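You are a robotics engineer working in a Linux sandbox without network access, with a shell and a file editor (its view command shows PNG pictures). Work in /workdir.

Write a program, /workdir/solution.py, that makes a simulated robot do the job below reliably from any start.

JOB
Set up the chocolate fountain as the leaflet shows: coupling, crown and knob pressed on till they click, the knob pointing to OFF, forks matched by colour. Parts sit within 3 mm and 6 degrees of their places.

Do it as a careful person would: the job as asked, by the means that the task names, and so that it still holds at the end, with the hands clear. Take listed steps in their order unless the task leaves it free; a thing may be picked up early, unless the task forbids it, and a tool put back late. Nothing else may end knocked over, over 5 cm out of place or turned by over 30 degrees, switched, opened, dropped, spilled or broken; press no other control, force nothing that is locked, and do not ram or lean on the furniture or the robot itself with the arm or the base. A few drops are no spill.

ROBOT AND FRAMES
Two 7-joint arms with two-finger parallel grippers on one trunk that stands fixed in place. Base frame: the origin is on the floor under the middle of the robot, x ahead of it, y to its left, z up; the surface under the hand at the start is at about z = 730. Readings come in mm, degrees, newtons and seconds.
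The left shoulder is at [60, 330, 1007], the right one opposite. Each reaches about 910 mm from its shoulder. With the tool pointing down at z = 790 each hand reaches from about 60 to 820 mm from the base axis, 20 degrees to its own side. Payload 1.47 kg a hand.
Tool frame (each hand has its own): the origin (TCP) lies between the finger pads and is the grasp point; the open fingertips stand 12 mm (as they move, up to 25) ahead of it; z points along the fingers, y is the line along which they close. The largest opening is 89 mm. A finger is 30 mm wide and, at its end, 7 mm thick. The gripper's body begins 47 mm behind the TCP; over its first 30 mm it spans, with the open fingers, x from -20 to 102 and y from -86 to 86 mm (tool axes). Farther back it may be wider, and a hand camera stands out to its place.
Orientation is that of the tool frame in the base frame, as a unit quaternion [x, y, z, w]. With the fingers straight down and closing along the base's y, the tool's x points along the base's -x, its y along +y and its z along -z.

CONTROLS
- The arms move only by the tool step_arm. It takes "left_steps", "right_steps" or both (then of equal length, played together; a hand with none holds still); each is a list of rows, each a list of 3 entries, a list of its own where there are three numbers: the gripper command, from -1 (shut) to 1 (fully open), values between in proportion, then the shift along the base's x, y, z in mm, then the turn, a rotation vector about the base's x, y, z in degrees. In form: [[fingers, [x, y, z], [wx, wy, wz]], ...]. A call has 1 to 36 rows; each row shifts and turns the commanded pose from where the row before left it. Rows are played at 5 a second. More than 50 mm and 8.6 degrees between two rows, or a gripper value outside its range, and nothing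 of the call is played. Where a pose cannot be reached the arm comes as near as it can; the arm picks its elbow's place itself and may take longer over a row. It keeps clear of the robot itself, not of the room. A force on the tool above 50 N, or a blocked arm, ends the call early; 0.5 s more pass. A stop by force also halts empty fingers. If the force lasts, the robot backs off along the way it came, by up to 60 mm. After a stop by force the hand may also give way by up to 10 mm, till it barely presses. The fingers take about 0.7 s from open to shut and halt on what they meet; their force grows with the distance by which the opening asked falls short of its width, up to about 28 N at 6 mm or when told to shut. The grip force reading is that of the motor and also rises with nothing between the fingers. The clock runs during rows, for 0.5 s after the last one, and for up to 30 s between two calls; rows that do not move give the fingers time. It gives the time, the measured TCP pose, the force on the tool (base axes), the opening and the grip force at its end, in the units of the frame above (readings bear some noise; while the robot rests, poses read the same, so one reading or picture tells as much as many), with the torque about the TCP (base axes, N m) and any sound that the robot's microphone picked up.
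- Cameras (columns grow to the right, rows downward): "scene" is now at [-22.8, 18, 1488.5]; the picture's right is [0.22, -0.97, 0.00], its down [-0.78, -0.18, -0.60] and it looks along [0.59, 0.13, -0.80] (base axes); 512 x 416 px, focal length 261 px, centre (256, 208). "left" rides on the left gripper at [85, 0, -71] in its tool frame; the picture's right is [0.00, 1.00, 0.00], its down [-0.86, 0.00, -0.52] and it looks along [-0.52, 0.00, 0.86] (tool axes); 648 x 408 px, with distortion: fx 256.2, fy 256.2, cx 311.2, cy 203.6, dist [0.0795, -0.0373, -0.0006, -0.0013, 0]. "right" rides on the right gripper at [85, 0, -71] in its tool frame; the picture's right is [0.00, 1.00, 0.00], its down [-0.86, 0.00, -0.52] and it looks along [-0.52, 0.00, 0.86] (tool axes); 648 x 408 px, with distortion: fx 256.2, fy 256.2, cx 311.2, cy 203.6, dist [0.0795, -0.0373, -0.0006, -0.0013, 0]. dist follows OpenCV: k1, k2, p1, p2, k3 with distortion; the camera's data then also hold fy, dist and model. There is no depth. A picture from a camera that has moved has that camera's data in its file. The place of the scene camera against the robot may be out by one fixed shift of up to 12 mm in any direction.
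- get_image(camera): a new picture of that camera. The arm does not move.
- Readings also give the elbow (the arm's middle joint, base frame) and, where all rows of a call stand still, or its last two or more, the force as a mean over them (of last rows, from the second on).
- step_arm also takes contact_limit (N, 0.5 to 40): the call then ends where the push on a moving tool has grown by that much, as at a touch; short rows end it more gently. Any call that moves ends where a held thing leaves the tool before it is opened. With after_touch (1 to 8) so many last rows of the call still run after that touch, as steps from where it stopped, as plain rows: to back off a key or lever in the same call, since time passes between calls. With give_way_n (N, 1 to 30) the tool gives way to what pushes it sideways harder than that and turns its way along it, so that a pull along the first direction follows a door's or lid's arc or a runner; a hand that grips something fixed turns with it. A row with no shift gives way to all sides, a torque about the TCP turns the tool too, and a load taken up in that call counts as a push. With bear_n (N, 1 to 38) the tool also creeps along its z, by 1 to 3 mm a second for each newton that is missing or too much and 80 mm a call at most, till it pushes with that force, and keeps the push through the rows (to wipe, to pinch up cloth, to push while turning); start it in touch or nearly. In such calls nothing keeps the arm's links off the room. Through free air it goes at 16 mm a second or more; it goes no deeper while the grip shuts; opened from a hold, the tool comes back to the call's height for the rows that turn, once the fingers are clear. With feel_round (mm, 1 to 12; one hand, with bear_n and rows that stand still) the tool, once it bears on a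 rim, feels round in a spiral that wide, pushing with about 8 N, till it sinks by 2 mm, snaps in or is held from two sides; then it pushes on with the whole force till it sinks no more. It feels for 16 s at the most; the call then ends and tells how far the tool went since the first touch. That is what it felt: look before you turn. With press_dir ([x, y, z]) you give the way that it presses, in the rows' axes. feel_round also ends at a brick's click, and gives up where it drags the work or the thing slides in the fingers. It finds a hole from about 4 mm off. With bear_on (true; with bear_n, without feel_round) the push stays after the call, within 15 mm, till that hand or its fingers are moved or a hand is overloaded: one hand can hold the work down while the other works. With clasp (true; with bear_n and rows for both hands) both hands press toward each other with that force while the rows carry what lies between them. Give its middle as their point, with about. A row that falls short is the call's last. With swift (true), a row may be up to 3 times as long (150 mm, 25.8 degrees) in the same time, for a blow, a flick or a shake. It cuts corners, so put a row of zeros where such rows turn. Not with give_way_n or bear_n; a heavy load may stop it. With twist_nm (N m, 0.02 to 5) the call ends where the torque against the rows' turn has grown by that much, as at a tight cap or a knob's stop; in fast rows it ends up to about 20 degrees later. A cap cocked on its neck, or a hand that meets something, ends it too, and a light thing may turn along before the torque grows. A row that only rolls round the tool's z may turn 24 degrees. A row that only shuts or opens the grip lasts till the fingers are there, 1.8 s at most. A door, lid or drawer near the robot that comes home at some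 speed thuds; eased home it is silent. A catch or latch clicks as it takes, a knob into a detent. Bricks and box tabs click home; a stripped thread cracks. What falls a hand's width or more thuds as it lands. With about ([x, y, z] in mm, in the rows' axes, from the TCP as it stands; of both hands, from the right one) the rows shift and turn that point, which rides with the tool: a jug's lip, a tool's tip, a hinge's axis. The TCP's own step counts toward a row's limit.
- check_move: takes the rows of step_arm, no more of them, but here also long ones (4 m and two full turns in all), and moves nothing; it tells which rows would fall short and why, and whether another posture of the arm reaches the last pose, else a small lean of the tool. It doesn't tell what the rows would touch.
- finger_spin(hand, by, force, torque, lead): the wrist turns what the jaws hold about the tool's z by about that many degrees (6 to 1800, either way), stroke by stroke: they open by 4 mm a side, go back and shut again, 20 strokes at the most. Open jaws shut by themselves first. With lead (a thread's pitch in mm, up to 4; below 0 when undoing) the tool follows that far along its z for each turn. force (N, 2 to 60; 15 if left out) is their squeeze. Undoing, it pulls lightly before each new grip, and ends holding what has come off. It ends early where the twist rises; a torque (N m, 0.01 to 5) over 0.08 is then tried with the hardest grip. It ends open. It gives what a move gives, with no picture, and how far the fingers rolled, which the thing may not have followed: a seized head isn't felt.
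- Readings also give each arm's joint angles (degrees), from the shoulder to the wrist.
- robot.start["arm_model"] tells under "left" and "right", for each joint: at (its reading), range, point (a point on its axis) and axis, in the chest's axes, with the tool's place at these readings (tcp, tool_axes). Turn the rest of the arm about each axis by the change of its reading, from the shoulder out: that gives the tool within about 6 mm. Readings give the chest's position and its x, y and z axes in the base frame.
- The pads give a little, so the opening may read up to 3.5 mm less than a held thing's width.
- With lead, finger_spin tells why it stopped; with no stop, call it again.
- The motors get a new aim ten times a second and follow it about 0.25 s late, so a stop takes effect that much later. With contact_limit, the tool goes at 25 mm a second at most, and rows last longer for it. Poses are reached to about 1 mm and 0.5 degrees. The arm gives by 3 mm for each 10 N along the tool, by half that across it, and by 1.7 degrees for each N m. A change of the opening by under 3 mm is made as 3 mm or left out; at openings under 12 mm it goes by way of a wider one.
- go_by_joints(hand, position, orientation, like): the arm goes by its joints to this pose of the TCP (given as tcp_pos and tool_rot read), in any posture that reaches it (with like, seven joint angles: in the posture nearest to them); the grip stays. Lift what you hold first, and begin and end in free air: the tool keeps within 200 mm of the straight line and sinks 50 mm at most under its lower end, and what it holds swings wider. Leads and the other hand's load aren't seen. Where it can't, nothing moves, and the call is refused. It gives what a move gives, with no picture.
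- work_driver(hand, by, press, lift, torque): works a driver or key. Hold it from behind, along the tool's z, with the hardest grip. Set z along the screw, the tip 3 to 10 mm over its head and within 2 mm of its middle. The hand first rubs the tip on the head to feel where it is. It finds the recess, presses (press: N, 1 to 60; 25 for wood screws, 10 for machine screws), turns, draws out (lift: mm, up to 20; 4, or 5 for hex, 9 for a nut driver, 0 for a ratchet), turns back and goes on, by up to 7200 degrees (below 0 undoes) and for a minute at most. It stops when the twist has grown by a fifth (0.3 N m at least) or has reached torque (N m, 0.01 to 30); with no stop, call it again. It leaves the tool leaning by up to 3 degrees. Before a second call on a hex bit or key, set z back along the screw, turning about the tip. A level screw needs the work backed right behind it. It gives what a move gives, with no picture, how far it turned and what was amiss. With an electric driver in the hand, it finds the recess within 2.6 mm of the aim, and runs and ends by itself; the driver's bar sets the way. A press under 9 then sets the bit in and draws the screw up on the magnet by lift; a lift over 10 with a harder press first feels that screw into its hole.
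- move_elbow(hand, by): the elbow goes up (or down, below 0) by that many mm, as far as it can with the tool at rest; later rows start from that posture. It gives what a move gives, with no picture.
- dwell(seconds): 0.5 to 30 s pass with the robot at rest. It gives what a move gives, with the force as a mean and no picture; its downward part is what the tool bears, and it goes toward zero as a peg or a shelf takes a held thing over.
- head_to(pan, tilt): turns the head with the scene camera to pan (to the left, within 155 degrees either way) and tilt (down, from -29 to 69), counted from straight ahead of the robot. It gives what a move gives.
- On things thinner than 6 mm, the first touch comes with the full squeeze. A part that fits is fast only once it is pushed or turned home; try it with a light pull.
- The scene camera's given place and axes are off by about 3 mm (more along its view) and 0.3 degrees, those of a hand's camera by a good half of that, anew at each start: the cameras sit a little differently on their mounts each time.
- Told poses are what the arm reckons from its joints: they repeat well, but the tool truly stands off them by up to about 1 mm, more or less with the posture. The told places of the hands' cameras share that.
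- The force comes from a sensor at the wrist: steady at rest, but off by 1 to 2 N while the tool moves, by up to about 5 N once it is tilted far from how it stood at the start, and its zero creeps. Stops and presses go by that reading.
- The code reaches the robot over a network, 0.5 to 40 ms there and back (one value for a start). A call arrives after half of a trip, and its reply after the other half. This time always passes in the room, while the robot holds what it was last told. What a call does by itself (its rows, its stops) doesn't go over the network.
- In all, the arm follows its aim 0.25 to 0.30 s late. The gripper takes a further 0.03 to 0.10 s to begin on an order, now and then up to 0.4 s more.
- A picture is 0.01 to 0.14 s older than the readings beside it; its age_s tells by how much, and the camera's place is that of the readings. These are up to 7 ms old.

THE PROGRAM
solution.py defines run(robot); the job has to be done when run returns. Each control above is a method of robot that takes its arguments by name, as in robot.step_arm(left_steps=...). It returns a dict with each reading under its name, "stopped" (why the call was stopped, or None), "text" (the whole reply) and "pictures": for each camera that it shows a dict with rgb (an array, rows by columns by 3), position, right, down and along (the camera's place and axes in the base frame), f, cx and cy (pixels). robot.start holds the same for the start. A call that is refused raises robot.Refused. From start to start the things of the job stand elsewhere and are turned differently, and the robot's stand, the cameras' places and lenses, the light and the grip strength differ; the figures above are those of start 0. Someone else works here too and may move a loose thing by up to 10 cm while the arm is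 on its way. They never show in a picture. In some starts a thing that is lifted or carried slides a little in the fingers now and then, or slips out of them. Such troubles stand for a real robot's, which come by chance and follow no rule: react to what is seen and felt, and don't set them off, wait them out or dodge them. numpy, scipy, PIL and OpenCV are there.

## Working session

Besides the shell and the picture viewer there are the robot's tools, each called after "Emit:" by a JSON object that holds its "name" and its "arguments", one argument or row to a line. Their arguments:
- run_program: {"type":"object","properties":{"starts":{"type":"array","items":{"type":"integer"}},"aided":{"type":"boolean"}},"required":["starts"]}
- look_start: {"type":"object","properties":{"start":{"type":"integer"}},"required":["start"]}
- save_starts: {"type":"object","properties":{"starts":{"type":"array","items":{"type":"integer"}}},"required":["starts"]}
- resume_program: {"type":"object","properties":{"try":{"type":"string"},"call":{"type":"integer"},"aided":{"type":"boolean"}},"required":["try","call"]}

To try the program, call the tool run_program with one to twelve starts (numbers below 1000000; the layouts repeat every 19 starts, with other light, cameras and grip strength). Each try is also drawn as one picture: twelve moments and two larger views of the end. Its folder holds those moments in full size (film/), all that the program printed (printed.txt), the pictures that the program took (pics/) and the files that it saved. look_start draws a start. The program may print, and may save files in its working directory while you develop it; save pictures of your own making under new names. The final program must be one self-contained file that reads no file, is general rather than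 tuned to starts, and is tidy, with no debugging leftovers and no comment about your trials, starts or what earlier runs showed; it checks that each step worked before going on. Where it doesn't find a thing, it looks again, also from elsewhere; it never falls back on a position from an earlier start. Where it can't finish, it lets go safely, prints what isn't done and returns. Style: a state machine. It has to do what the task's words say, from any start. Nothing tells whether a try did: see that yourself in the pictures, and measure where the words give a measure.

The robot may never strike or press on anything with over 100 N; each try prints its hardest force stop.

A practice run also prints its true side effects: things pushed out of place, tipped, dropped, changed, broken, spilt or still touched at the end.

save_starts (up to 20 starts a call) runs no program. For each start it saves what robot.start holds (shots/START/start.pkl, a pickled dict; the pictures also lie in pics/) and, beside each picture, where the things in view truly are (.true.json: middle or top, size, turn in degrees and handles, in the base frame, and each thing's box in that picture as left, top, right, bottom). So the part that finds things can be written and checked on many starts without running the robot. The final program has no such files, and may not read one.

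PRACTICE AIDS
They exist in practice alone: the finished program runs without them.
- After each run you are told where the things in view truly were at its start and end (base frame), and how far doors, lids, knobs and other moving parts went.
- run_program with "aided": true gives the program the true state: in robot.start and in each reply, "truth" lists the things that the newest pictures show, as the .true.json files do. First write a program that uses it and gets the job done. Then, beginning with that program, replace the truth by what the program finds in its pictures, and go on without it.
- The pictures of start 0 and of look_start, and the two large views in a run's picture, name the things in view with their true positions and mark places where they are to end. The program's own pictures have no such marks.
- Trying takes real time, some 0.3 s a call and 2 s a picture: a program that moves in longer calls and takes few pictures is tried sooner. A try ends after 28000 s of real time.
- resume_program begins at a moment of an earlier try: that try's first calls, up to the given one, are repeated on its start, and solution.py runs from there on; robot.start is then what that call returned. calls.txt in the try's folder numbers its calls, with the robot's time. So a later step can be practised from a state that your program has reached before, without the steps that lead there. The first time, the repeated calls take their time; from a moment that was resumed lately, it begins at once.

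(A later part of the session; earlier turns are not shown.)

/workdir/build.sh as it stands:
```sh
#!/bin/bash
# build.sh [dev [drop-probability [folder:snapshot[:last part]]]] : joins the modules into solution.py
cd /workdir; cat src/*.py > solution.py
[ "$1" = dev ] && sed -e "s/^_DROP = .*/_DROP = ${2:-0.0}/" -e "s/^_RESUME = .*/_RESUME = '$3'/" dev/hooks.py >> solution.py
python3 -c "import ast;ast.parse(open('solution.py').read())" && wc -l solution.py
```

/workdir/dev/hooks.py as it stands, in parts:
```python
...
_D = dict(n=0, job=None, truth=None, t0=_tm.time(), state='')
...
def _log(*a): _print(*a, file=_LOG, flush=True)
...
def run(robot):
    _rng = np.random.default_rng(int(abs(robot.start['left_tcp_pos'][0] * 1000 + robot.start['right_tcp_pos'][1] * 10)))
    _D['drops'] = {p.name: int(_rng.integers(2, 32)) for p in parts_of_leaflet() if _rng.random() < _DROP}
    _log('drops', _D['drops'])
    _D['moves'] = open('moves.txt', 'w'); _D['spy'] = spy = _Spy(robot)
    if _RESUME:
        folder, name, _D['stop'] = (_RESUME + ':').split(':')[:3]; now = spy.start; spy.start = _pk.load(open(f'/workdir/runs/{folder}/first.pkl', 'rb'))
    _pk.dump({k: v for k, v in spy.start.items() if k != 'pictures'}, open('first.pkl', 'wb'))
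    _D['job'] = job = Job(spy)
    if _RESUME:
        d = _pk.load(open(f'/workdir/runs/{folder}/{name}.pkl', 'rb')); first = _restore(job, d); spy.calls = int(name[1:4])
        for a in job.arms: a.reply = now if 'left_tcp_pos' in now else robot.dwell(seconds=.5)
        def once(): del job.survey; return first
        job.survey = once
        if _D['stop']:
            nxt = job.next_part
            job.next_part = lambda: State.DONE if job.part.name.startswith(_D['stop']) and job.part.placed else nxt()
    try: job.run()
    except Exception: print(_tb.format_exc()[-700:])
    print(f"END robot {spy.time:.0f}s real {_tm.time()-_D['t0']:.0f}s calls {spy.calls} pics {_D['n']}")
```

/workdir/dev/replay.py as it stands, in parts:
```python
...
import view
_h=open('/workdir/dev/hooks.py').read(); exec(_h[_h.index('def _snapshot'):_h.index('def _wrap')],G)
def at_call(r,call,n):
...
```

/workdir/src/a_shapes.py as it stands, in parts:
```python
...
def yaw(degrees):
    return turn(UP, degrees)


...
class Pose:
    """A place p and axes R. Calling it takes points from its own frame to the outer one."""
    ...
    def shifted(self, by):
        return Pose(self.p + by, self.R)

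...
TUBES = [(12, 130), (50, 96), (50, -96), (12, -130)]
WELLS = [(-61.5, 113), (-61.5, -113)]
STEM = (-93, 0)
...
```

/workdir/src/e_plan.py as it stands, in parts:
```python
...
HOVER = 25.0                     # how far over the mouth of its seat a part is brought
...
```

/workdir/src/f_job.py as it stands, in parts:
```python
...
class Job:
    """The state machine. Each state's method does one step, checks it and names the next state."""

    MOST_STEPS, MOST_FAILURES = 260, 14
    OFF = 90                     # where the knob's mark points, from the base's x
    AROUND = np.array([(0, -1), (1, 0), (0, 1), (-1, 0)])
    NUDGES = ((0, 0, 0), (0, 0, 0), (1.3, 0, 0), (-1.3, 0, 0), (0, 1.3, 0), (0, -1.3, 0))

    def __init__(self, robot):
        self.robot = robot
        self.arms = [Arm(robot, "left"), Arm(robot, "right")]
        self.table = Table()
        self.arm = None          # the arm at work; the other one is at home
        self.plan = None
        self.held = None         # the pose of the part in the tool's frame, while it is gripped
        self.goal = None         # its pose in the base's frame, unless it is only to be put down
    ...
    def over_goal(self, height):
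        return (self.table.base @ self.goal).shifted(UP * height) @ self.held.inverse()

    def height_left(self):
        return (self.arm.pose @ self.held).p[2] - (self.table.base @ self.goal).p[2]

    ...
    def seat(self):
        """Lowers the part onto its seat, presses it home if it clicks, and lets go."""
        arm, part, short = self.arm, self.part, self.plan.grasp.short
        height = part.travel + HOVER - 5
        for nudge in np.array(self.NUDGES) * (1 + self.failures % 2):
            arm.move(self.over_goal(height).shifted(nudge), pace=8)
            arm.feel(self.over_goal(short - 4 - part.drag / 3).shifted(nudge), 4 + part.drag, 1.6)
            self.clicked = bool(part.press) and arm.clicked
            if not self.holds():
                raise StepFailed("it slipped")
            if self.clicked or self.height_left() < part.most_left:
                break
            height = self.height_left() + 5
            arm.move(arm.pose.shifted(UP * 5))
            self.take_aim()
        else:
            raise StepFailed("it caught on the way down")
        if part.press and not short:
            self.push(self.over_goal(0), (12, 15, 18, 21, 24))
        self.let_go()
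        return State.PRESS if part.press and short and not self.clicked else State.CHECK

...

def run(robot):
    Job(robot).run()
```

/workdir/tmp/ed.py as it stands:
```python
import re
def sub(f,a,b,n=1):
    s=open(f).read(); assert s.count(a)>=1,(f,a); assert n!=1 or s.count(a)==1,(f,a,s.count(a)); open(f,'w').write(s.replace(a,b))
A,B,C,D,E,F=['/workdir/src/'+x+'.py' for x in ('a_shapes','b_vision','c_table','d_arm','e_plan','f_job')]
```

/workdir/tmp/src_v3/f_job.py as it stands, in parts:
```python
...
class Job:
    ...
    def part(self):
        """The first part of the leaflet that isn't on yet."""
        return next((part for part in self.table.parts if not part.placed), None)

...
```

View /workdir/tmp/a.png

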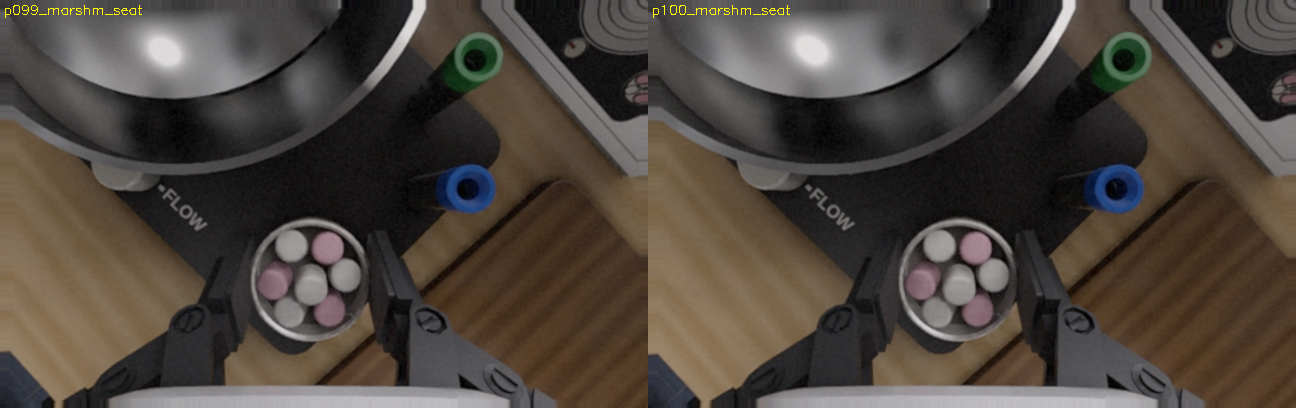

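```bash
cd /workdir; cat > tmp/e3.py <<'E'
from ed import *
sub(A,'WELLS = [(-61.5, 113), (-61.5, -113)]','WELLS = [(-61.6, 113.3), (-61.6, -113.3)]')
sub(F,'''    NUDGES = ((0, 0, 0), (0, 0, 0), (1.3, 0, 0), (-1.3, 0, 0), (0, 1.3, 0), (0, -1.3, 0))
''','''    NUDGES = np.array([np.zeros(3)] * 2 + [1.3 * yaw(a)[0] for a in (180, 60, 300, 120, 240, 0)])
''')
sub(F,'''        height = part.travel + HOVER - 5
        for nudge in np.array(self.NUDGES) * (1 + self.failures % 2):
''','''        height, force = part.travel + HOVER - 5, 4
        for nudge in self.NUDGES * (1 + self.failures % 2):
''')
sub(F,'.shifted(nudge), 4 + part.drag, 1.6)','.shifted(nudge), force + part.drag, 1.6)')
sub(F,'self.over_goal(short - 4 - part.drag / 3)','self.over_goal(short - 3 - (force + part.drag) / 3)')
sub(F,'''            height = self.height_left() + 5
''','''            height, force = self.height_left() + 5, 8
''')
E
cd tmp && python3 e3.py; cd ..; python3 - <<'E'
s=open('/workdir/dev/hooks.py').read()
s=s.replace("def run(robot):\n","""_carry, _seat = Job.carry, Job.seat
def _carry2(self):
    if _DROP and self.part.name == 'knob' and _D.pop('askew', None): _D['goal'] = self.goal; self.goal = self.goal @ Pose(R=yaw(_D['by'])); _log('   INJECTED ASKEW', _D['by'])
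    return _carry(self)
def _seat2(self):
    try: return _seat(self)
    finally: self.goal = _D.pop('goal', self.goal)
Job.carry, Job.seat = _carry2, _seat2
def run(robot):
""")
s=s.replace("    _log('drops', _D['drops'])\n","    _D['askew'], _D['by'] = 'knob' not in _D['drops'], _rng.choice([-7, -5, 5, 7])\n    _log('drops', _D['drops'])\n")
open('/workdir/dev/hooks.py','w').write(s)
E
sed -n '/def seat/,/def press/p' src/f_job.py; ./build.sh dev 0.3
```

```text
    def seat(self):
        """Lowers the part onto its seat, presses it home if it clicks, and lets go."""
        arm, part, short = self.arm, self.part, self.plan.grasp.short
        height, force = part.travel + HOVER - 5, 4
        for nudge in self.NUDGES * (1 + self.failures % 2):
            arm.move(self.over_goal(height).shifted(nudge), pace=8)
            arm.feel(self.over_goal(short - 3 - (force + part.drag) / 3).shifted(nudge), force + part.drag, 1.6)
            self.clicked = bool(part.press) and arm.clicked
            if not self.holds():
                raise StepFailed("it slipped")
            if self.clicked or self.height_left() < part.most_left:
                break
            height, force = self.height_left() + 5, 8
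            arm.move(arm.pose.shifted(UP * 5))
            self.take_aim()
        else:
            raise StepFailed("it caught on the way down")
        if part.press and not short:
            self.push(self.over_goal(0), (12, 15, 18, 21, 24))
        self.let_go()
        return State.PRESS if part.press and short and not self.clicked else State.CHECK

    def press(self):
2203 solution.py
```

Emit:
{"name": "run_program", "arguments": {
  "starts": [198,199,200,202,203,204,208],
  "aided": true
}}

```text
start 198: the program ran to its end; ended at 1240 s after 713 calls; force stops 0; side effects: none; picture: runs/017_start198/film.png
truly, at the start (base frame, mm): fountain base middle [530.0, 119.0, 766.0], turned -96.0 degrees; fountain basin middle [512.0, 390.0, 759.0], turned -90.0 degrees; fountain auger middle [500.0, -290.0, 796.0], turned -90.0 degrees; fountain tower middle [586.0, -375.0, 793.0], turned -27.0 degrees; large tier middle [585.0, -140.0, 753.0], turned -90.0 degrees; middle tier middle [452.0, -130.0, 753.0], turned -90.0 degrees; small tier middle [347.0, -288.0, 753.0], turned -67.0 degrees; cup of raspberries middle [711.0, 504.0, 751.0], turned -9.0 degrees; cup of marshmallows middle [324.0, 289.0, 757.0], turned -169.0 degrees; fondue fork middle [629.0, 392.0, 801.0], turned -90.0 degrees; fondue fork middle [629.0, 504.0, 801.0], turned -90.0 degrees; fondue fork middle [629.0, 336.0, 801.0], turned -90.0 degrees; fondue fork middle [629.0, 448.0, 801.0], turned -90.0 degrees; drive coupling middle [320.0, -109.0, 740.0], turned 125.0 degrees; fountain crown middle [439.0, -257.0, 749.0], turned -78.0 degrees; control knob middle [321.0, -159.0, 739.0], turned -32.0 degrees
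truly, at the end (base frame, mm): fountain base middle [530.0, 119.0, 766.0], turned -96.0 degrees; fountain basin middle [552.0, 116.0, 809.0], turned -96.0 degrees; fountain auger middle [552.0, 117.0, 860.0], turned -83.0 degrees; fountain tower middle [552.0, 116.0, 857.0], turned -18.0 degrees; large tier middle [552.0, 115.0, 840.0], turned -85.0 degrees; middle tier middle [552.0, 115.0, 868.0], turned -92.0 degrees; small tier middle [552.0, 115.0, 896.0], turned -60.0 degrees; cup of raspberries middle [503.0, 236.0, 760.0], turned -121.0 degrees; cup of marshmallows middle [478.0, 11.0, 760.0], turned 173.0 degrees; fondue fork middle [577.0, 245.0, 810.0], turned -96.0 degrees; fondue fork middle [613.0, 209.0, 811.0], turned -27.0 degrees; fondue fork middle [593.0, 17.0, 810.0], turned 84.0 degrees; fondue fork middle [559.0, -8.0, 810.0], turned 154.0 degrees; fountain crown middle [552.0, 116.0, 921.0], turned -86.0 degrees; control knob middle [460.0, 127.0, 759.0], turned -95.0 degrees; basin board middle [500.0, 420.0, 755.0], turned -90.0 degrees
marshmallows: injected drop
green fork: injected drop
green fork: it doesn't sit at its place
blue fork: injected drop
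blue fork: no grasp leads to its place
blue fork: stopped in row 8 (right hand): the held thing left the tool; the commanded pose is now the measured one
yellow fork: injected drop
The fountain is set up.
END robot 1240s real 2343s calls 713 pics 180

start 199: the program ran to its end; ended at 806 s after 446 calls; force stops 0; side effects: none; picture: runs/017_start199/film.png
truly, at the start (base frame, mm): fountain base middle [634.0, 168.0, 766.0], turned -96.0 degrees; fountain basin middle [612.0, 440.0, 759.0], turned -90.0 degrees; fountain auger middle [600.0, -240.0, 796.0], turned -90.0 degrees; fountain tower middle [636.0, -327.0, 793.0], turned 180.0 degrees; large tier middle [685.0, -90.0, 753.0], turned -90.0 degrees; middle tier middle [552.0, -80.0, 753.0], turned -90.0 degrees; small tier middle [431.0, -271.0, 749.0], turned 58.0 degrees; cup of raspberries middle [794.0, 549.0, 751.0], turned 33.0 degrees; cup of marshmallows middle [423.0, 451.0, 757.0], turned -133.0 degrees; fondue fork middle [729.0, 442.0, 801.0], turned -90.0 degrees; fondue fork middle [729.0, 554.0, 801.0], turned -90.0 degrees; fondue fork middle [729.0, 386.0, 801.0], turned -90.0 degrees; fondue fork middle [729.0, 498.0, 801.0], turned -90.0 degrees; drive coupling middle [422.0, 23.0, 740.0], turned -141.0 degrees; fountain crown middle [588.0, -165.0, 749.0], turned -90.0 degrees; control knob middle [461.0, -97.0, 749.0], turned 4.0 degrees
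truly, at the end (base frame, mm): fountain base middle [634.0, 168.0, 766.0], turned -96.0 degrees; fountain basin middle [656.0, 165.0, 809.0], turned -96.0 degrees; fountain auger middle [656.0, 165.0, 860.0], turned -97.0 degrees; fountain tower middle [657.0, 165.0, 857.0], turned -171.0 degrees; large tier middle [657.0, 165.0, 840.0], turned -97.0 degrees; middle tier middle [657.0, 166.0, 868.0], turned -96.0 degrees; small tier middle [657.0, 165.0, 896.0], turned 52.0 degrees; cup of raspberries middle [607.0, 286.0, 760.0], turned -64.0 degrees; cup of marshmallows middle [582.0, 60.0, 760.0], turned -65.0 degrees; fondue fork middle [684.0, 292.0, 811.0], turned -95.0 degrees; fondue fork middle [716.0, 255.0, 810.0], turned -111.0 degrees; fondue fork middle [693.0, 64.0, 810.0], turned -96.0 degrees; fondue fork middle [655.0, 35.0, 811.0], turned -97.0 degrees; fountain crown middle [657.0, 165.0, 921.0], turned -96.0 degrees; control knob middle [564.0, 176.0, 759.0], turned -95.0 degrees; basin board middle [600.0, 470.0, 755.0], turned -90.0 degrees
The fountain is set up.
END robot 806s real 1626s calls 446 pics 109

start 200: the program ran to its end; ended at 2127 s after 1241 calls; force stops 0; side effects: fo mallows broken; picture: runs/017_start200/film.png
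truly, at the start (base frame, mm): fountain base middle [523.0, 57.0, 766.0], turned -92.0 degrees; fountain basin middle [563.0, 379.0, 759.0], turned 176.0 degrees; fountain auger middle [550.0, -340.0, 796.0], turned -90.0 degrees; fountain tower middle [585.0, -406.0, 793.0], turned 109.0 degrees; large tier middle [635.0, -190.0, 753.0], turned -90.0 degrees; middle tier middle [502.0, -180.0, 753.0], turned -90.0 degrees; small tier middle [456.0, -350.0, 753.0], turned -78.0 degrees; cup of raspberries middle [402.0, 478.0, 761.0], turned -6.0 degrees; cup of marshmallows middle [375.0, 393.0, 757.0], turned 167.0 degrees; fondue fork middle [679.0, 342.0, 801.0], turned -90.0 degrees; fondue fork middle [679.0, 454.0, 801.0], turned -90.0 degrees; fondue fork middle [679.0, 286.0, 801.0], turned -90.0 degrees; fondue fork middle [679.0, 398.0, 801.0], turned -90.0 degrees; drive coupling middle [385.0, -76.0, 740.0], turned 156.0 degrees; fountain crown middle [538.0, -265.0, 749.0], turned -90.0 degrees; control knob middle [403.0, -246.0, 749.0], turned 57.0 degrees
truly, at the end (base frame, mm): fountain base middle [523.0, 57.0, 766.0], turned -92.0 degrees; fountain basin middle [546.0, 56.0, 809.0], turned 173.0 degrees; large tier middle [545.0, 57.0, 840.0], turned -92.0 degrees; middle tier middle [545.0, 57.0, 868.0], turned -92.0 degrees; small tier middle [546.0, 57.0, 896.0], turned -81.0 degrees; cup of raspberries middle [487.0, 171.0, 760.0], turned 6.0 degrees; cup of marshmallows middle [-8605.0, 8941.0, -59979.0], turned 149.0 degrees; fondue fork middle [679.0, 342.0, 801.0], turned -90.0 degrees; fondue fork middle [679.0, 286.0, 801.0], turned -90.0 degrees; fondue fork middle [679.0, 398.0, 801.0], turned -90.0 degrees; fountain crown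 middle [545.0, 57.0, 921.0], turned -92.0 degrees; control knob middle [452.0, 59.0, 759.0], turned -92.0 degrees; basin board middle [550.0, 370.0, 755.0], turned -90.0 degrees; tier board middle [550.0, -245.0, 741.0], turned -90.0 degrees
basin: injected drop
small tier: injected drop
raspberries: injected drop
marshmallows: injected drop
marshmallows: the grip is not as wide as the part
marshmallows: the grip is not as wide as the part
marshmallows: it isn't where it was
marshmallows: it has moved
marshmallows: it has moved
marshmallows: it isn't where it was
marshmallows: it isn't where it was
marshmallows: it isn't where it was
marshmallows: it isn't where it was
marshmallows: it isn't where it was
marshmallows: it isn't where it was
marshmallows: the grip is not as wide as the part
marshmallows: the grip is not as wide as the part
Not done: marshmallows, green fork, blue fork, yellow fork, red fork
END robot 2127s real 3644s calls 1241 pics 420

start 202: the program ran to its end; ended at 1203 s after 760 calls; force stops 0; side effects: none; picture: runs/017_start202/film.png
truly, at the start (base frame, mm): fountain base middle [569.0, 159.0, 766.0], turned -95.0 degrees; fountain basin middle [576.0, 415.0, 759.0], turned -92.0 degrees; fountain auger middle [550.0, -240.0, 796.0], turned -90.0 degrees; fountain tower middle [825.0, -256.0, 753.0], turned 152.0 degrees; large tier middle [635.0, -90.0, 753.0], turned -90.0 degrees; middle tier middle [502.0, -80.0, 753.0], turned -90.0 degrees; small tier middle [450.0, -306.0, 749.0], turned -143.0 degrees; cup of raspberries middle [618.0, 628.0, 751.0], turned -2.0 degrees; cup of marshmallows middle [445.0, 383.0, 761.0], turned -104.0 degrees; fondue fork middle [679.0, 442.0, 801.0], turned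 -90.0 degrees; fondue fork middle [679.0, 554.0, 801.0], turned -90.0 degrees; fondue fork middle [679.0, 386.0, 801.0], turned -90.0 degrees; fondue fork middle [679.0, 498.0, 801.0], turned -90.0 degrees; drive coupling middle [396.0, 12.0, 740.0], turned 179.0 degrees; fountain crown middle [538.0, -165.0, 749.0], turned -90.0 degrees; control knob middle [382.0, -83.0, 744.0], turned -49.0 degrees
truly, at the end (base frame, mm): fountain base middle [569.0, 159.0, 766.0], turned -95.0 degrees; fountain basin middle [591.0, 157.0, 809.0], turned -97.0 degrees; large tier middle [590.0, 158.0, 840.0], turned -97.0 degrees; middle tier middle [591.0, 157.0, 868.0], turned -95.0 degrees; small tier middle [591.0, 157.0, 896.0], turned -161.0 degrees; cup of raspberries middle [538.0, 275.0, 760.0], turned -22.0 degrees; cup of marshmallows middle [520.0, 49.0, 760.0], turned -169.0 degrees; fondue fork middle [679.0, 442.0, 801.0], turned -90.0 degrees; fondue fork middle [617.0, 312.0, 735.0], turned 82.0 degrees; fondue fork middle [632.0, 56.0, 810.0], turned -68.0 degrees; fondue fork middle [594.0, 27.0, 811.0], turned -95.0 degrees; fountain crown middle [591.0, 157.0, 921.0], turned -95.0 degrees; control knob middle [498.0, 165.0, 759.0], turned -95.0 degrees; basin board middle [550.0, 470.0, 755.0], turned -90.0 degrees; jar of coconut middle [455.0, -750.0, 763.0], turned -96.0 degrees; box of cocoa middle [570.0, -745.0, 761.0], turned -96.0 degrees
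knob: injected drop
knob: it doesn't sit at its place
coupling: it has moved
coupling: stopped in row 2 (left hand): the held thing left the tool; the commanded pose is now the measured one
coupling: it doesn't sit at its place
large tier: injected drop
green fork: injected drop
yellow fork: injected drop
yellow fork: it isn't where it was
yellow fork: it isn't where it was
yellow fork: it isn't where it was
yellow fork: it isn't where it was
yellow fork: no grasp leads to its place
yellow fork: no grasp leads to its place
yellow fork: no grasp leads to its place
yellow fork: no grasp leads to its place
yellow fork: no grasp leads to its place
yellow fork: no grasp leads to its place
yellow fork: no grasp leads to its place
yellow fork: no grasp leads to its place
yellow fork: no grasp leads to its place
Not done: yellow fork, red fork
END robot 1203s real 2399s calls 760 pics 239

start 203: the program ran to its end; ended at 961 s after 559 calls; force stops 0; side effects: none; picture: runs/017_start203/film.png
truly, at the start (base frame, mm): fountain base middle [571.0, 73.0, 766.0], turned -93.0 degrees; fountain basin middle [612.0, 340.0, 759.0], turned -90.0 degrees; fountain auger middle [600.0, -340.0, 796.0], turned -90.0 degrees; fountain tower middle [652.0, -436.0, 793.0], turned -119.0 degrees; large tier middle [685.0, -190.0, 753.0], turned -90.0 degrees; middle tier middle [552.0, -180.0, 753.0], turned -90.0 degrees; small tier middle [517.0, -425.0, 743.0], turned 145.0 degrees; cup of raspberries middle [646.0, 487.0, 761.0], turned 43.0 degrees; cup of marshmallows middle [415.0, 434.0, 751.0], turned -47.0 degrees; fondue fork middle [729.0, 342.0, 801.0], turned -90.0 degrees; fondue fork middle [729.0, 454.0, 801.0], turned -90.0 degrees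; fondue fork middle [729.0, 286.0, 801.0], turned -90.0 degrees; fondue fork middle [729.0, 398.0, 801.0], turned -90.0 degrees; drive coupling middle [459.0, -168.0, 750.0], turned -91.0 degrees; fountain crown middle [512.0, -309.0, 749.0], turned 0.0 degrees; control knob middle [429.0, -212.0, 739.0], turned -68.0 degrees
truly, at the end (base frame, mm): fountain base middle [571.0, 73.0, 766.0], turned -93.0 degrees; fountain basin middle [594.0, 72.0, 809.0], turned -92.0 degrees; fountain auger middle [593.0, 72.0, 860.0], turned -92.0 degrees; fountain tower middle [594.0, 72.0, 857.0], turned -108.0 degrees; large tier middle [594.0, 72.0, 840.0], turned -79.0 degrees; middle tier middle [594.0, 72.0, 868.0], turned -96.0 degrees; small tier middle [594.0, 73.0, 896.0], turned 140.0 degrees; cup of raspberries middle [538.0, 188.0, 760.0], turned 40.0 degrees; cup of marshmallows middle [525.0, -39.0, 760.0], turned 9.0 degrees; fondue fork middle [612.0, 203.0, 811.0], turned -94.0 degrees; fondue fork middle [648.0, 164.0, 810.0], turned -93.0 degrees; fondue fork middle [639.0, -26.0, 810.0], turned -134.0 degrees; fondue fork middle [596.0, -59.0, 811.0], turned -93.0 degrees; fountain crown middle [621.0, 129.0, 845.0], turned -18.0 degrees; control knob middle [500.0, 77.0, 759.0], turned -93.0 degrees; basin board middle [599.0, 369.0, 755.0], turned -90.0 degrees
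basin: injected drop
middle tier: injected drop
crown: injected drop
green fork: injected drop
The fountain is set up.
END robot 961s real 2005s calls 559 pics 135

start 204: the program ran to its end; ended at 941 s after 563 calls; force stops 0; side effects: none; picture: runs/017_start204/film.png
truly, at the start (base frame, mm): fountain base middle [642.0, 208.0, 766.0], turned -87.0 degrees; fountain basin middle [611.0, 500.0, 759.0], turned -90.0 degrees; fountain auger middle [600.0, -190.0, 796.0], turned -90.0 degrees; fountain tower middle [820.0, -322.0, 753.0], turned 33.0 degrees; large tier middle [685.0, -40.0, 753.0], turned -90.0 degrees; middle tier middle [552.0, -30.0, 753.0], turned -90.0 degrees; small tier middle [618.0, -270.0, 743.0], turned 90.0 degrees; cup of raspberries middle [598.0, 633.0, 761.0], turned 139.0 degrees; cup of marshmallows middle [453.0, 447.0, 761.0], turned -134.0 degrees; fondue fork middle [729.0, 503.0, 801.0], turned -90.0 degrees; fondue fork middle [728.0, 615.0, 801.0], turned -90.0 degrees; fondue fork middle [729.0, 447.0, 801.0], turned -90.0 degrees; fondue fork middle [728.0, 559.0, 801.0], turned -90.0 degrees; drive coupling middle [460.0, -12.0, 750.0], turned 105.0 degrees; fountain crown middle [624.0, -137.0, 749.0], turned 173.0 degrees; control knob middle [423.0, -64.0, 739.0], turned 180.0 degrees
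truly, at the end (base frame, mm): fountain base middle [642.0, 208.0, 766.0], turned -87.0 degrees; fountain basin middle [665.0, 209.0, 809.0], turned -88.0 degrees; fountain auger middle [665.0, 209.0, 860.0], turned -87.0 degrees; fountain tower middle [665.0, 209.0, 857.0], turned 55.0 degrees; large tier middle [665.0, 209.0, 840.0], turned -87.0 degrees; middle tier middle [666.0, 209.0, 868.0], turned -87.0 degrees; small tier middle [665.0, 209.0, 896.0], turned 110.0 degrees; cup of raspberries middle [598.0, 320.0, 760.0], turned 126.0 degrees; cup of marshmallows middle [609.0, 92.0, 760.0], turned -134.0 degrees; fondue fork middle [668.0, 341.0, 811.0], turned -87.0 degrees; fondue fork middle [708.0, 308.0, 811.0], turned -117.0 degrees; fondue fork middle [718.0, 114.0, 810.0], turned -87.0 degrees; fondue fork middle [681.0, 81.0, 811.0], turned -74.0 degrees; fountain crown middle [665.0, 209.0, 921.0], turned 176.0 degrees; control knob middle [572.0, 204.0, 759.0], turned -86.0 degrees; basin board middle [599.0, 530.0, 755.0], turned -90.0 degrees
coupling: injected drop
basin: injected drop
tower: stopped in row 9 (right hand): the held thing left the tool; the commanded pose is now the measured one
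middle tier: injected drop
blue fork: injected drop
The fountain is set up.
END robot 941s real 1914s calls 563 pics 148

start 208: the program ran to its end; ended at 1058 s after 608 calls; force stops 0; side effects: none; picture: runs/017_start208/film.png
truly, at the start (base frame, mm): fountain base middle [429.0, 170.0, 766.0], turned -90.0 degrees; fountain basin middle [462.0, 440.0, 759.0], turned -90.0 degrees; fountain auger middle [450.0, -240.0, 796.0], turned -90.0 degrees; fountain tower middle [319.0, -258.0, 802.0], turned 0.0 degrees; large tier middle [535.0, -90.0, 753.0], turned -90.0 degrees; middle tier middle [402.0, -80.0, 753.0], turned -90.0 degrees; small tier middle [466.0, -319.0, 743.0], turned -67.0 degrees; cup of raspberries middle [300.0, 543.0, 761.0], turned -180.0 degrees; cup of marshmallows middle [306.0, 465.0, 761.0], turned 28.0 degrees; fondue fork middle [579.0, 442.0, 801.0], turned -90.0 degrees; fondue fork middle [579.0, 554.0, 801.0], turned -90.0 degrees; fondue fork middle [579.0, 386.0, 801.0], turned -90.0 degrees; fondue fork middle [579.0, 498.0, 801.0], turned -90.0 degrees; drive coupling middle [254.0, -45.0, 740.0], turned 136.0 degrees; fountain crown middle [390.0, -179.0, 749.0], turned 146.0 degrees; control knob middle [328.0, -125.0, 749.0], turned -90.0 degrees
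truly, at the end (base frame, mm): fountain base middle [429.0, 170.0, 766.0], turned -90.0 degrees; fountain basin middle [453.0, 169.0, 809.0], turned -96.0 degrees; fountain auger middle [453.0, 169.0, 860.0], turned -90.0 degrees; fountain tower middle [453.0, 170.0, 857.0], turned 0.0 degrees; large tier middle [452.0, 170.0, 840.0], turned -88.0 degrees; middle tier middle [453.0, 170.0, 868.0], turned -91.0 degrees; small tier middle [452.0, 170.0, 896.0], turned -66.0 degrees; cup of raspberries middle [392.0, 284.0, 760.0], turned 135.0 degrees; cup of marshmallows middle [389.0, 56.0, 760.0], turned 118.0 degrees; fondue fork middle [467.0, 298.0, 811.0], turned -75.0 degrees; fondue fork middle [504.0, 264.0, 811.0], turned -90.0 degrees; fondue fork middle [500.0, 75.0, 811.0], turned -90.0 degrees; fondue fork middle [461.0, 40.0, 810.0], turned -90.0 degrees; fountain crown middle [453.0, 170.0, 921.0], turned 145.0 degrees; control knob middle [359.0, 170.0, 759.0], turned -90.0 degrees; basin board middle [450.0, 470.0, 755.0], turned -90.0 degrees
basin: injected drop
basin: stopped in row 4 (left hand): the held thing left the tool; the commanded pose is now the measured one
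large tier: stopped in row 7 (left hand): the held thing left the tool; the commanded pose is now the measured one
large tier: stopped in row 5 (left hand): the held thing left the tool; the commanded pose is now the measured one
large tier: injected drop
middle tier: injected drop
small tier: injected drop
The fountain is set up.
END robot 1058s real 2093s calls 608 pics 157
```

```bash
cd /workdir/runs; awk '/^CARRY crown/{on=1} /^FIND rasp/{on=0} on' 017_start203/log.txt | cut -c1-220; echo; for d in 017_*; do echo $d; grep -A30 "INJECTED ASKEW" $d/log.txt | awk '/^FIND coup/{exit} /ASKEW|DIAL|goal|left |>>>/' | cut -c1-170; done; cd ../dev; python3 view.py 017_203 p 2 $(ls ../runs/017_start203/p*crown_check.pkl | sed 's/.*\/p0*\([0-9]*\)_.*/\1/')
```

```text
CARRY crown [#319 p81 564s real 1236s]
   INJECTED DROP of crown at [534.2 -83.1 876.1]
   #321 568s step r  p[537.8 -57.8 918.7] F[ 0.7 -0.4 -0.1] o52.6 j[-43, 40, 85, 119, -64, 54, 60] ['heard: thud']
>>> crown: injected drop
SEARCH crown [#323 p81 571s real 1248s]
   search crown 0.54 [ 530.2 -127.2  742.6] t9.7 err[ 0.2 -0.2 -6.4] tt180 4s
   [ 530.2 -127.2  742.6] t9.7 err[ 0.2 -0.2 -6.4] tt180
FIND crown [#331 p85 577s real 1266s]
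   search crown 0.53 [ 529.9 -126.8  738.7] t0.0 err[ -0.1   0.2 -10.3] tt180 1s
   recognise crown 0.53 [ 529.9 -126.8  738.7] t0.0 err[ -0.1   0.2 -10.3] tt180 2s
   [ 529.9 -126.8  738.7] t0.0 err[ -0.1   0.2 -10.3] tt180 plan right c5.9 lean10 az30>27 short0.0
PICK crown [#335 p87 585s real 1279s]
    check_move every row is in reach
   #340 593s step r {'contact_limit': 6} p[ 535.6 -123.7  767.4] F[ 0.8 -0.2  0.1] o56.9 j[-38, 48, 63, 122, -67, 42, 37] 
   [ 530.1 -127.   739.2] t0.2 err[ 0.1  0.  -9.8] tt180 open 44.9 held [-11.2   0.   26.7] [  9.7  -0.3 -56.5]
CARRY crown [#342 p88 596s real 1294s]
   aim held [-9.7 -0.1 22. ] [ 15.1  -0.3 -55.3] [552.4  52.  959.9] t5.3 err[ 0.4 -0.  -5.1] tt179 base[593.8  72.5 731. ] -3.2 err[0.4 0.7]
   aim held [-9.7 -0.2 21.9] [ 15.4  -0.4 -55.2] [593.6  72.7 954.7] t0.7 err[ 0.6  0.7 -5.3] tt175 base[593.6  72.7 731.2] -3.2 err[0.1 1. ]
SEAT crown [#347 p90 602s real 1309s]
   #349 608s step r {'contact_limit': 4.0} p[596.4  74.3 947.9] F[ 0.8 -0.3 -0.3] o44.9 j[-6, 48, 66, 82, -54, 65, 38] ['stopped in row 20 (right hand): TOUCH']
   left 2.5
   #350 610s step r {'contact_limit': 12} p[597.3  74.6 947.4] F[ 0.2 -0.7  0.3] o44.9 j[-5, 48, 65, 82, -53, 65, 39] ['stopped in row 8 (right hand): TOUCH']
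   #351 613s step r {'contact_limit': 15} p[597.   74.3 947.2] F[-1.5 -2.2 12.7] o44.9 j[-5, 48, 65, 82, -53, 65, 38] 
   #353 616s step r {'contact_limit': 18} p[597.3  74.7 947.2] F[-1.7 -3.1 14.7] o44.9 j[-5, 48, 65, 82, -53, 64, 38] 
   #355 620s step r {'contact_limit': 21} p[597.1  74.8 947.1] F[-1.6 -3.2 16.2] o44.9 j[-5, 47, 64, 83, -53, 64, 39] 
   #357 624s step r {'contact_limit': 24} p[597.4  74.8 947. ] F[-2.  -2.9 15.9] o44.9 j[-5, 47, 64, 83, -52, 63, 39] 
CHECK crown [#360 p90 627s real 1395s]
   on_seat 0.52 off[ 0.5  0.9 -0.5] t0.8
   goal [593.7  72.5 921.8] t0.0 err[-0.3 -0.5 -6.2] tt179 clicked False State.PRESS [([919.0, 938.0], -6.0)]
PRESS crown [#362 p91 628s real 1398s]
   #365 636s step r {'contact_limit': 14} p[598.2  75.8 965.8] F[ 0.2 -0.4  1.2] o29.6 j[-4, 47, 65, 79, -50, 67, 33] ['stopped in row 17 (right hand): TOUCH']
   #366 640s step r {'contact_limit': 22} p[598.4  78.  955.3] F[ 0.4  0.1 11.6] o27.7 j[-4, 47, 64, 80, -51, 65, 33] 
   #368 645s step r {'contact_limit': 30} p[600.3  76.  953.9] F[ 2.6 -0.9 13.4] o28.9 j[-4, 47, 63, 80, -51, 65, 33] 
   #370 649s step r {'contact_limit': 38} p[599.8  77.  954.4] F[ 1.1  0.  18.1] o28.9 j[-4, 47, 63, 80, -50, 64, 33] 
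CHECK crown [#372 p91 651s real 1464s]
   on_seat 0.36 off[-0.2 -0.4 -0.7] t1.7
   goal [593.5  72.6 921.7] t0.0 err[-10.5 -23.4   4.7] tt130 clicked False State.PRESS [([890.0, 944.0], -14.0)]
PRESS crown [#374 p92 653s real 1470s]
   #377 661s step r {'contact_limit': 14} p[597.9  74.9 949.3] F[ 0.3 -0.2 -0.2] o29.6 j[-3, 46, 62, 81, -49, 64, 33] 
   #378 662s step r {'contact_limit': 22} p[598.3  75.5 947.4] F[ 0.2  0.3 -0.4] o29.6 j[-4, 47, 62, 80, -49, 64, 32] 
   #379 663s step r {'contact_limit': 30} p[598.5  75.1 946.3] F[0.4 0.3 2.9] o30.0 j[-4, 46, 62, 81, -50, 63, 33] 
   #380 664s step r {'contact_limit': 38} p[598.4  75.3 945.9] F[ 0.3 -1.5  7. ] o30.8 j[-4, 47, 63, 81, -51, 64, 34] 
CHECK crown [#382 p92 666s real 1501s]
   on_seat 0.42 off[ 0.7 -0.5  0.2] t2.3
   goal [593.5  72.6 921.7] t0.0 err[-27.5 -56.4  76.7] tt116 clicked False State.FIND [([819.0, 872.0], -18.0)]

017_start198
   INJECTED ASKEW 7
   #56 127s step l {'contact_limit': 4.0} p[459.2 128.2 784. ] F[-0.5  1.9 -0.3] o28.8 j[-65, 58, 72, 141, -77, 25, -8] ['stopped in row 22 (left hand): TOUCH']
   left 1.3
   #57 129s step l {'contact_limit': 12} p[458.9 128.1 783.9] F[-0.7  2.   1.6] o28.8 j[-65, 58, 72, 141, -76, 25, -8] ['stopped in row 7 (left hand): TOUCH']
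   #58 131s step l {'contact_limit': 15} p[458.9 128.6 782.2] F[0.4 1.2 0.1] o28.8 j[-65, 58, 72, 141, -77, 25, -8] ['heard: snap', 'stopped in row 8 (left hand): TOUCH']
   goal [459.9 127.  759.4] t0.0 err[-0.1 -0.   0.4] tt0 clicked True State.DIAL [([750.0, 768.0], -88.0)]
DIAL knob [#63 p18 136s real 550s]
   goal [459.7 126.9 759.6] t0.0 err[-0.3 -0.1  0.6] tt0 clicked True State.FIND [([750.0, 768.0], -95.0)]
017_start199
   INJECTED ASKEW 5
   #51 112s step l {'contact_limit': 4.0} p[564.4 173.1 784.9] F[-0.1  0.   0.6] o28.7 j[-45, 43, 58, 122, -34, 30, -44] ['stopped in row 21 (left hand): TOUCH']
   left 1.5
   #52 114s step l {'contact_limit': 12} p[564.5 172.7 784.9] F[ 0.2 -0.1  0.5] o28.7 j[-45, 43, 58, 122, -34, 30, -43] ['stopped in row 7 (left hand): TOUCH']
   #53 116s step l {'contact_limit': 15} p[564.4 172.7 784.9] F[0.  0.3 0.8] o28.7 j[-45, 43, 58, 122, -34, 30, -44] ['stopped in row 8 (left hand): TOUCH']
   #54 118s step l {'contact_limit': 18} p[564.2 172.9 783.7] F[-0.2  0.5 -1.9] o28.7 j[-45, 43, 58, 122, -34, 29, -44] ['heard: snap', 'stopped in row 9 (left hand): TOU
   goal [563.4 175.7 758.5] t0.1 err[-0.6 -0.3 -0.5] tt0 clicked True State.DIAL [([750.0, 768.0], -91.0)]
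DIAL knob [#62 p18 132s real 517s]
   goal [563.4 175.9 758.5] t0.1 err[-0.6 -0.1 -0.5] tt0 clicked True State.FIND [([750.0, 768.0], -95.0)]
017_start200
   INJECTED ASKEW -5
   #55 121s step l {'contact_limit': 4.0} p[448.   55.6 784.6] F[-0.4  0.   0.4] o28.7 j[-21, 33, 54, 124, -25, 42, -93] ['stopped in row 23 (left hand): TOUCH']
   left 0.9
   #56 123s step l {'contact_limit': 12} p[448.1  54.9 784.9] F[-1.5  0.7  3.5] o28.7 j[-20, 33, 54, 123, -25, 43, -93] ['stopped in row 7 (left hand): TOUCH']
   #57 125s step l {'contact_limit': 15} p[447.7  55.3 783.2] F[-0.4 -0.4 -0.2] o28.7 j[-21, 33, 54, 124, -25, 42, -94] ['heard: snap', 'stopped in row 8 (left hand): TOU
   goal [452.2  58.  759.8] t0.0 err[ 0.2 -1.   0.8] tt0 clicked True State.DIAL [([750.0, 768.0], -98.0)]
DIAL knob [#62 p18 134s real 544s]
   goal [452.4  58.1 759.7] t0.0 err[ 0.4 -0.9  0.7] tt0 clicked True State.FIND [([750.0, 768.0], -92.0)]
017_start202
017_start203
   INJECTED ASKEW -7
   #55 118s step l {'contact_limit': 4.0} p[499.6  76.8 784.3] F[ 0.2 -0.3  0.6] o28.9 j[10, 22, 7, 135, -67, -10, 44] ['stopped in row 22 (left hand): TOUCH']
   left 1.0
   #56 120s step l {'contact_limit': 12} p[499.2  76.8 784.2] F[0.7 0.2 1.2] o28.9 j[11, 22, 6, 135, -67, -10, 45] ['stopped in row 7 (left hand): TOUCH']
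   #57 122s step l {'contact_limit': 15} p[499.3  76.8 784.2] F[ 0.8 -0.2  1.3] o28.9 j[11, 22, 6, 135, -68, -10, 45] ['stopped in row 8 (left hand): TOUCH']
   #58 124s step l {'contact_limit': 18} p[499.3  77.2 782.8] F[0.8 0.2 1.8] o28.9 j[19, 22, -2, 136, -65, -13, 44] ['heard: snap', 'stopped in row 9 (left hand): TOUCH']
   goal [500.4  76.3 759.4] t0.1 err[ 0.4 -0.7  0.4] tt0 clicked True State.DIAL [([750.0, 768.0], -99.0)]
DIAL knob [#65 p18 136s real 557s]
   goal [500.4  76.6 759.4] t0.1 err[ 0.4 -0.4  0.4] tt0 clicked True State.FIND [([750.0, 768.0], -93.0)]
017_start204
   INJECTED ASKEW 7
   #52 104s step l {'contact_limit': 4.0} p[572.3 204.4 785.5] F[ 0.5 -0.2 -0.9] o28.4 j[150, -53, -113, 109, -79, 80, 139] ['stopped in row 21 (left hand): TOUCH']
   left 0.1
   #53 106s step l {'contact_limit': 12} p[572.6 204.2 785.4] F[0.  0.2 0.8] o28.4 j[150, -53, -113, 109, -79, 80, 139] ['stopped in row 6 (left hand): TOUCH']
   #54 108s step l {'contact_limit': 15} p[572.1 204.4 784.2] F[ 0.1 -0.7 -0.1] o28.4 j[150, -53, -114, 110, -79, 80, 139] ['heard: snap', 'stopped in row 7 (left hand): 
   goal [572.3 205.1 760.5] t0.1 err[0.3 1.1 1.5] tt0 clicked True State.DIAL [([750.0, 768.0], -80.0)]
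DIAL knob [#59 p18 115s real 516s]
   goal [572.6 204.9 760.5] t0.2 err[0.6 0.9 1.5] tt0 clicked True State.FIND [([750.0, 768.0], -86.0)]
017_start208
   INJECTED ASKEW 7
   #52 111s step l {'contact_limit': 4.0} p[360.7 168.7 790.8] F[ 0.1 -0.2  0. ] o28.9 j[31, -3, -3, 154, -1, 30, -11] ['stopped in row 16 (left hand): TOUCH']
   left 9.4
   left 9.4
   #56 116s step l {'contact_limit': 8.0} p[360.3 168.7 782.2] F[-0.4  0.2  0.9] o28.9 j[31, -1, -2, 154, -1, 29, -10] ['stopped in row 12 (left hand): TOUCH']
   left 0.8
   #57 118s step l {'contact_limit': 12} p[360.4 168.7 782.1] F[-0.4  0.5  1.9] o28.9 j[31, -1, -2, 154, -1, 29, -10] ['stopped in row 6 (left hand): TOUCH']
   #58 120s step l {'contact_limit': 15} p[360.  169.  780.7] F[ 0.   0.8 -0.2] o28.9 j[31, -1, -2, 154, -1, 29, -10] ['heard: snap', 'stopped in row 7 (left hand): TOUCH
   goal [359.6 169.2 759.6] t0.1 err[ 0.6 -0.8  0.6] tt0 clicked True State.DIAL [([750.0, 768.0], -84.0)]
DIAL knob [#63 p19 125s real 544s]
   goal [359.7 169.4 759.5] t0.1 err[ 0.7 -0.6  0.5] tt0 clicked True State.FIND [([750.0, 768.0], -90.0)]
```

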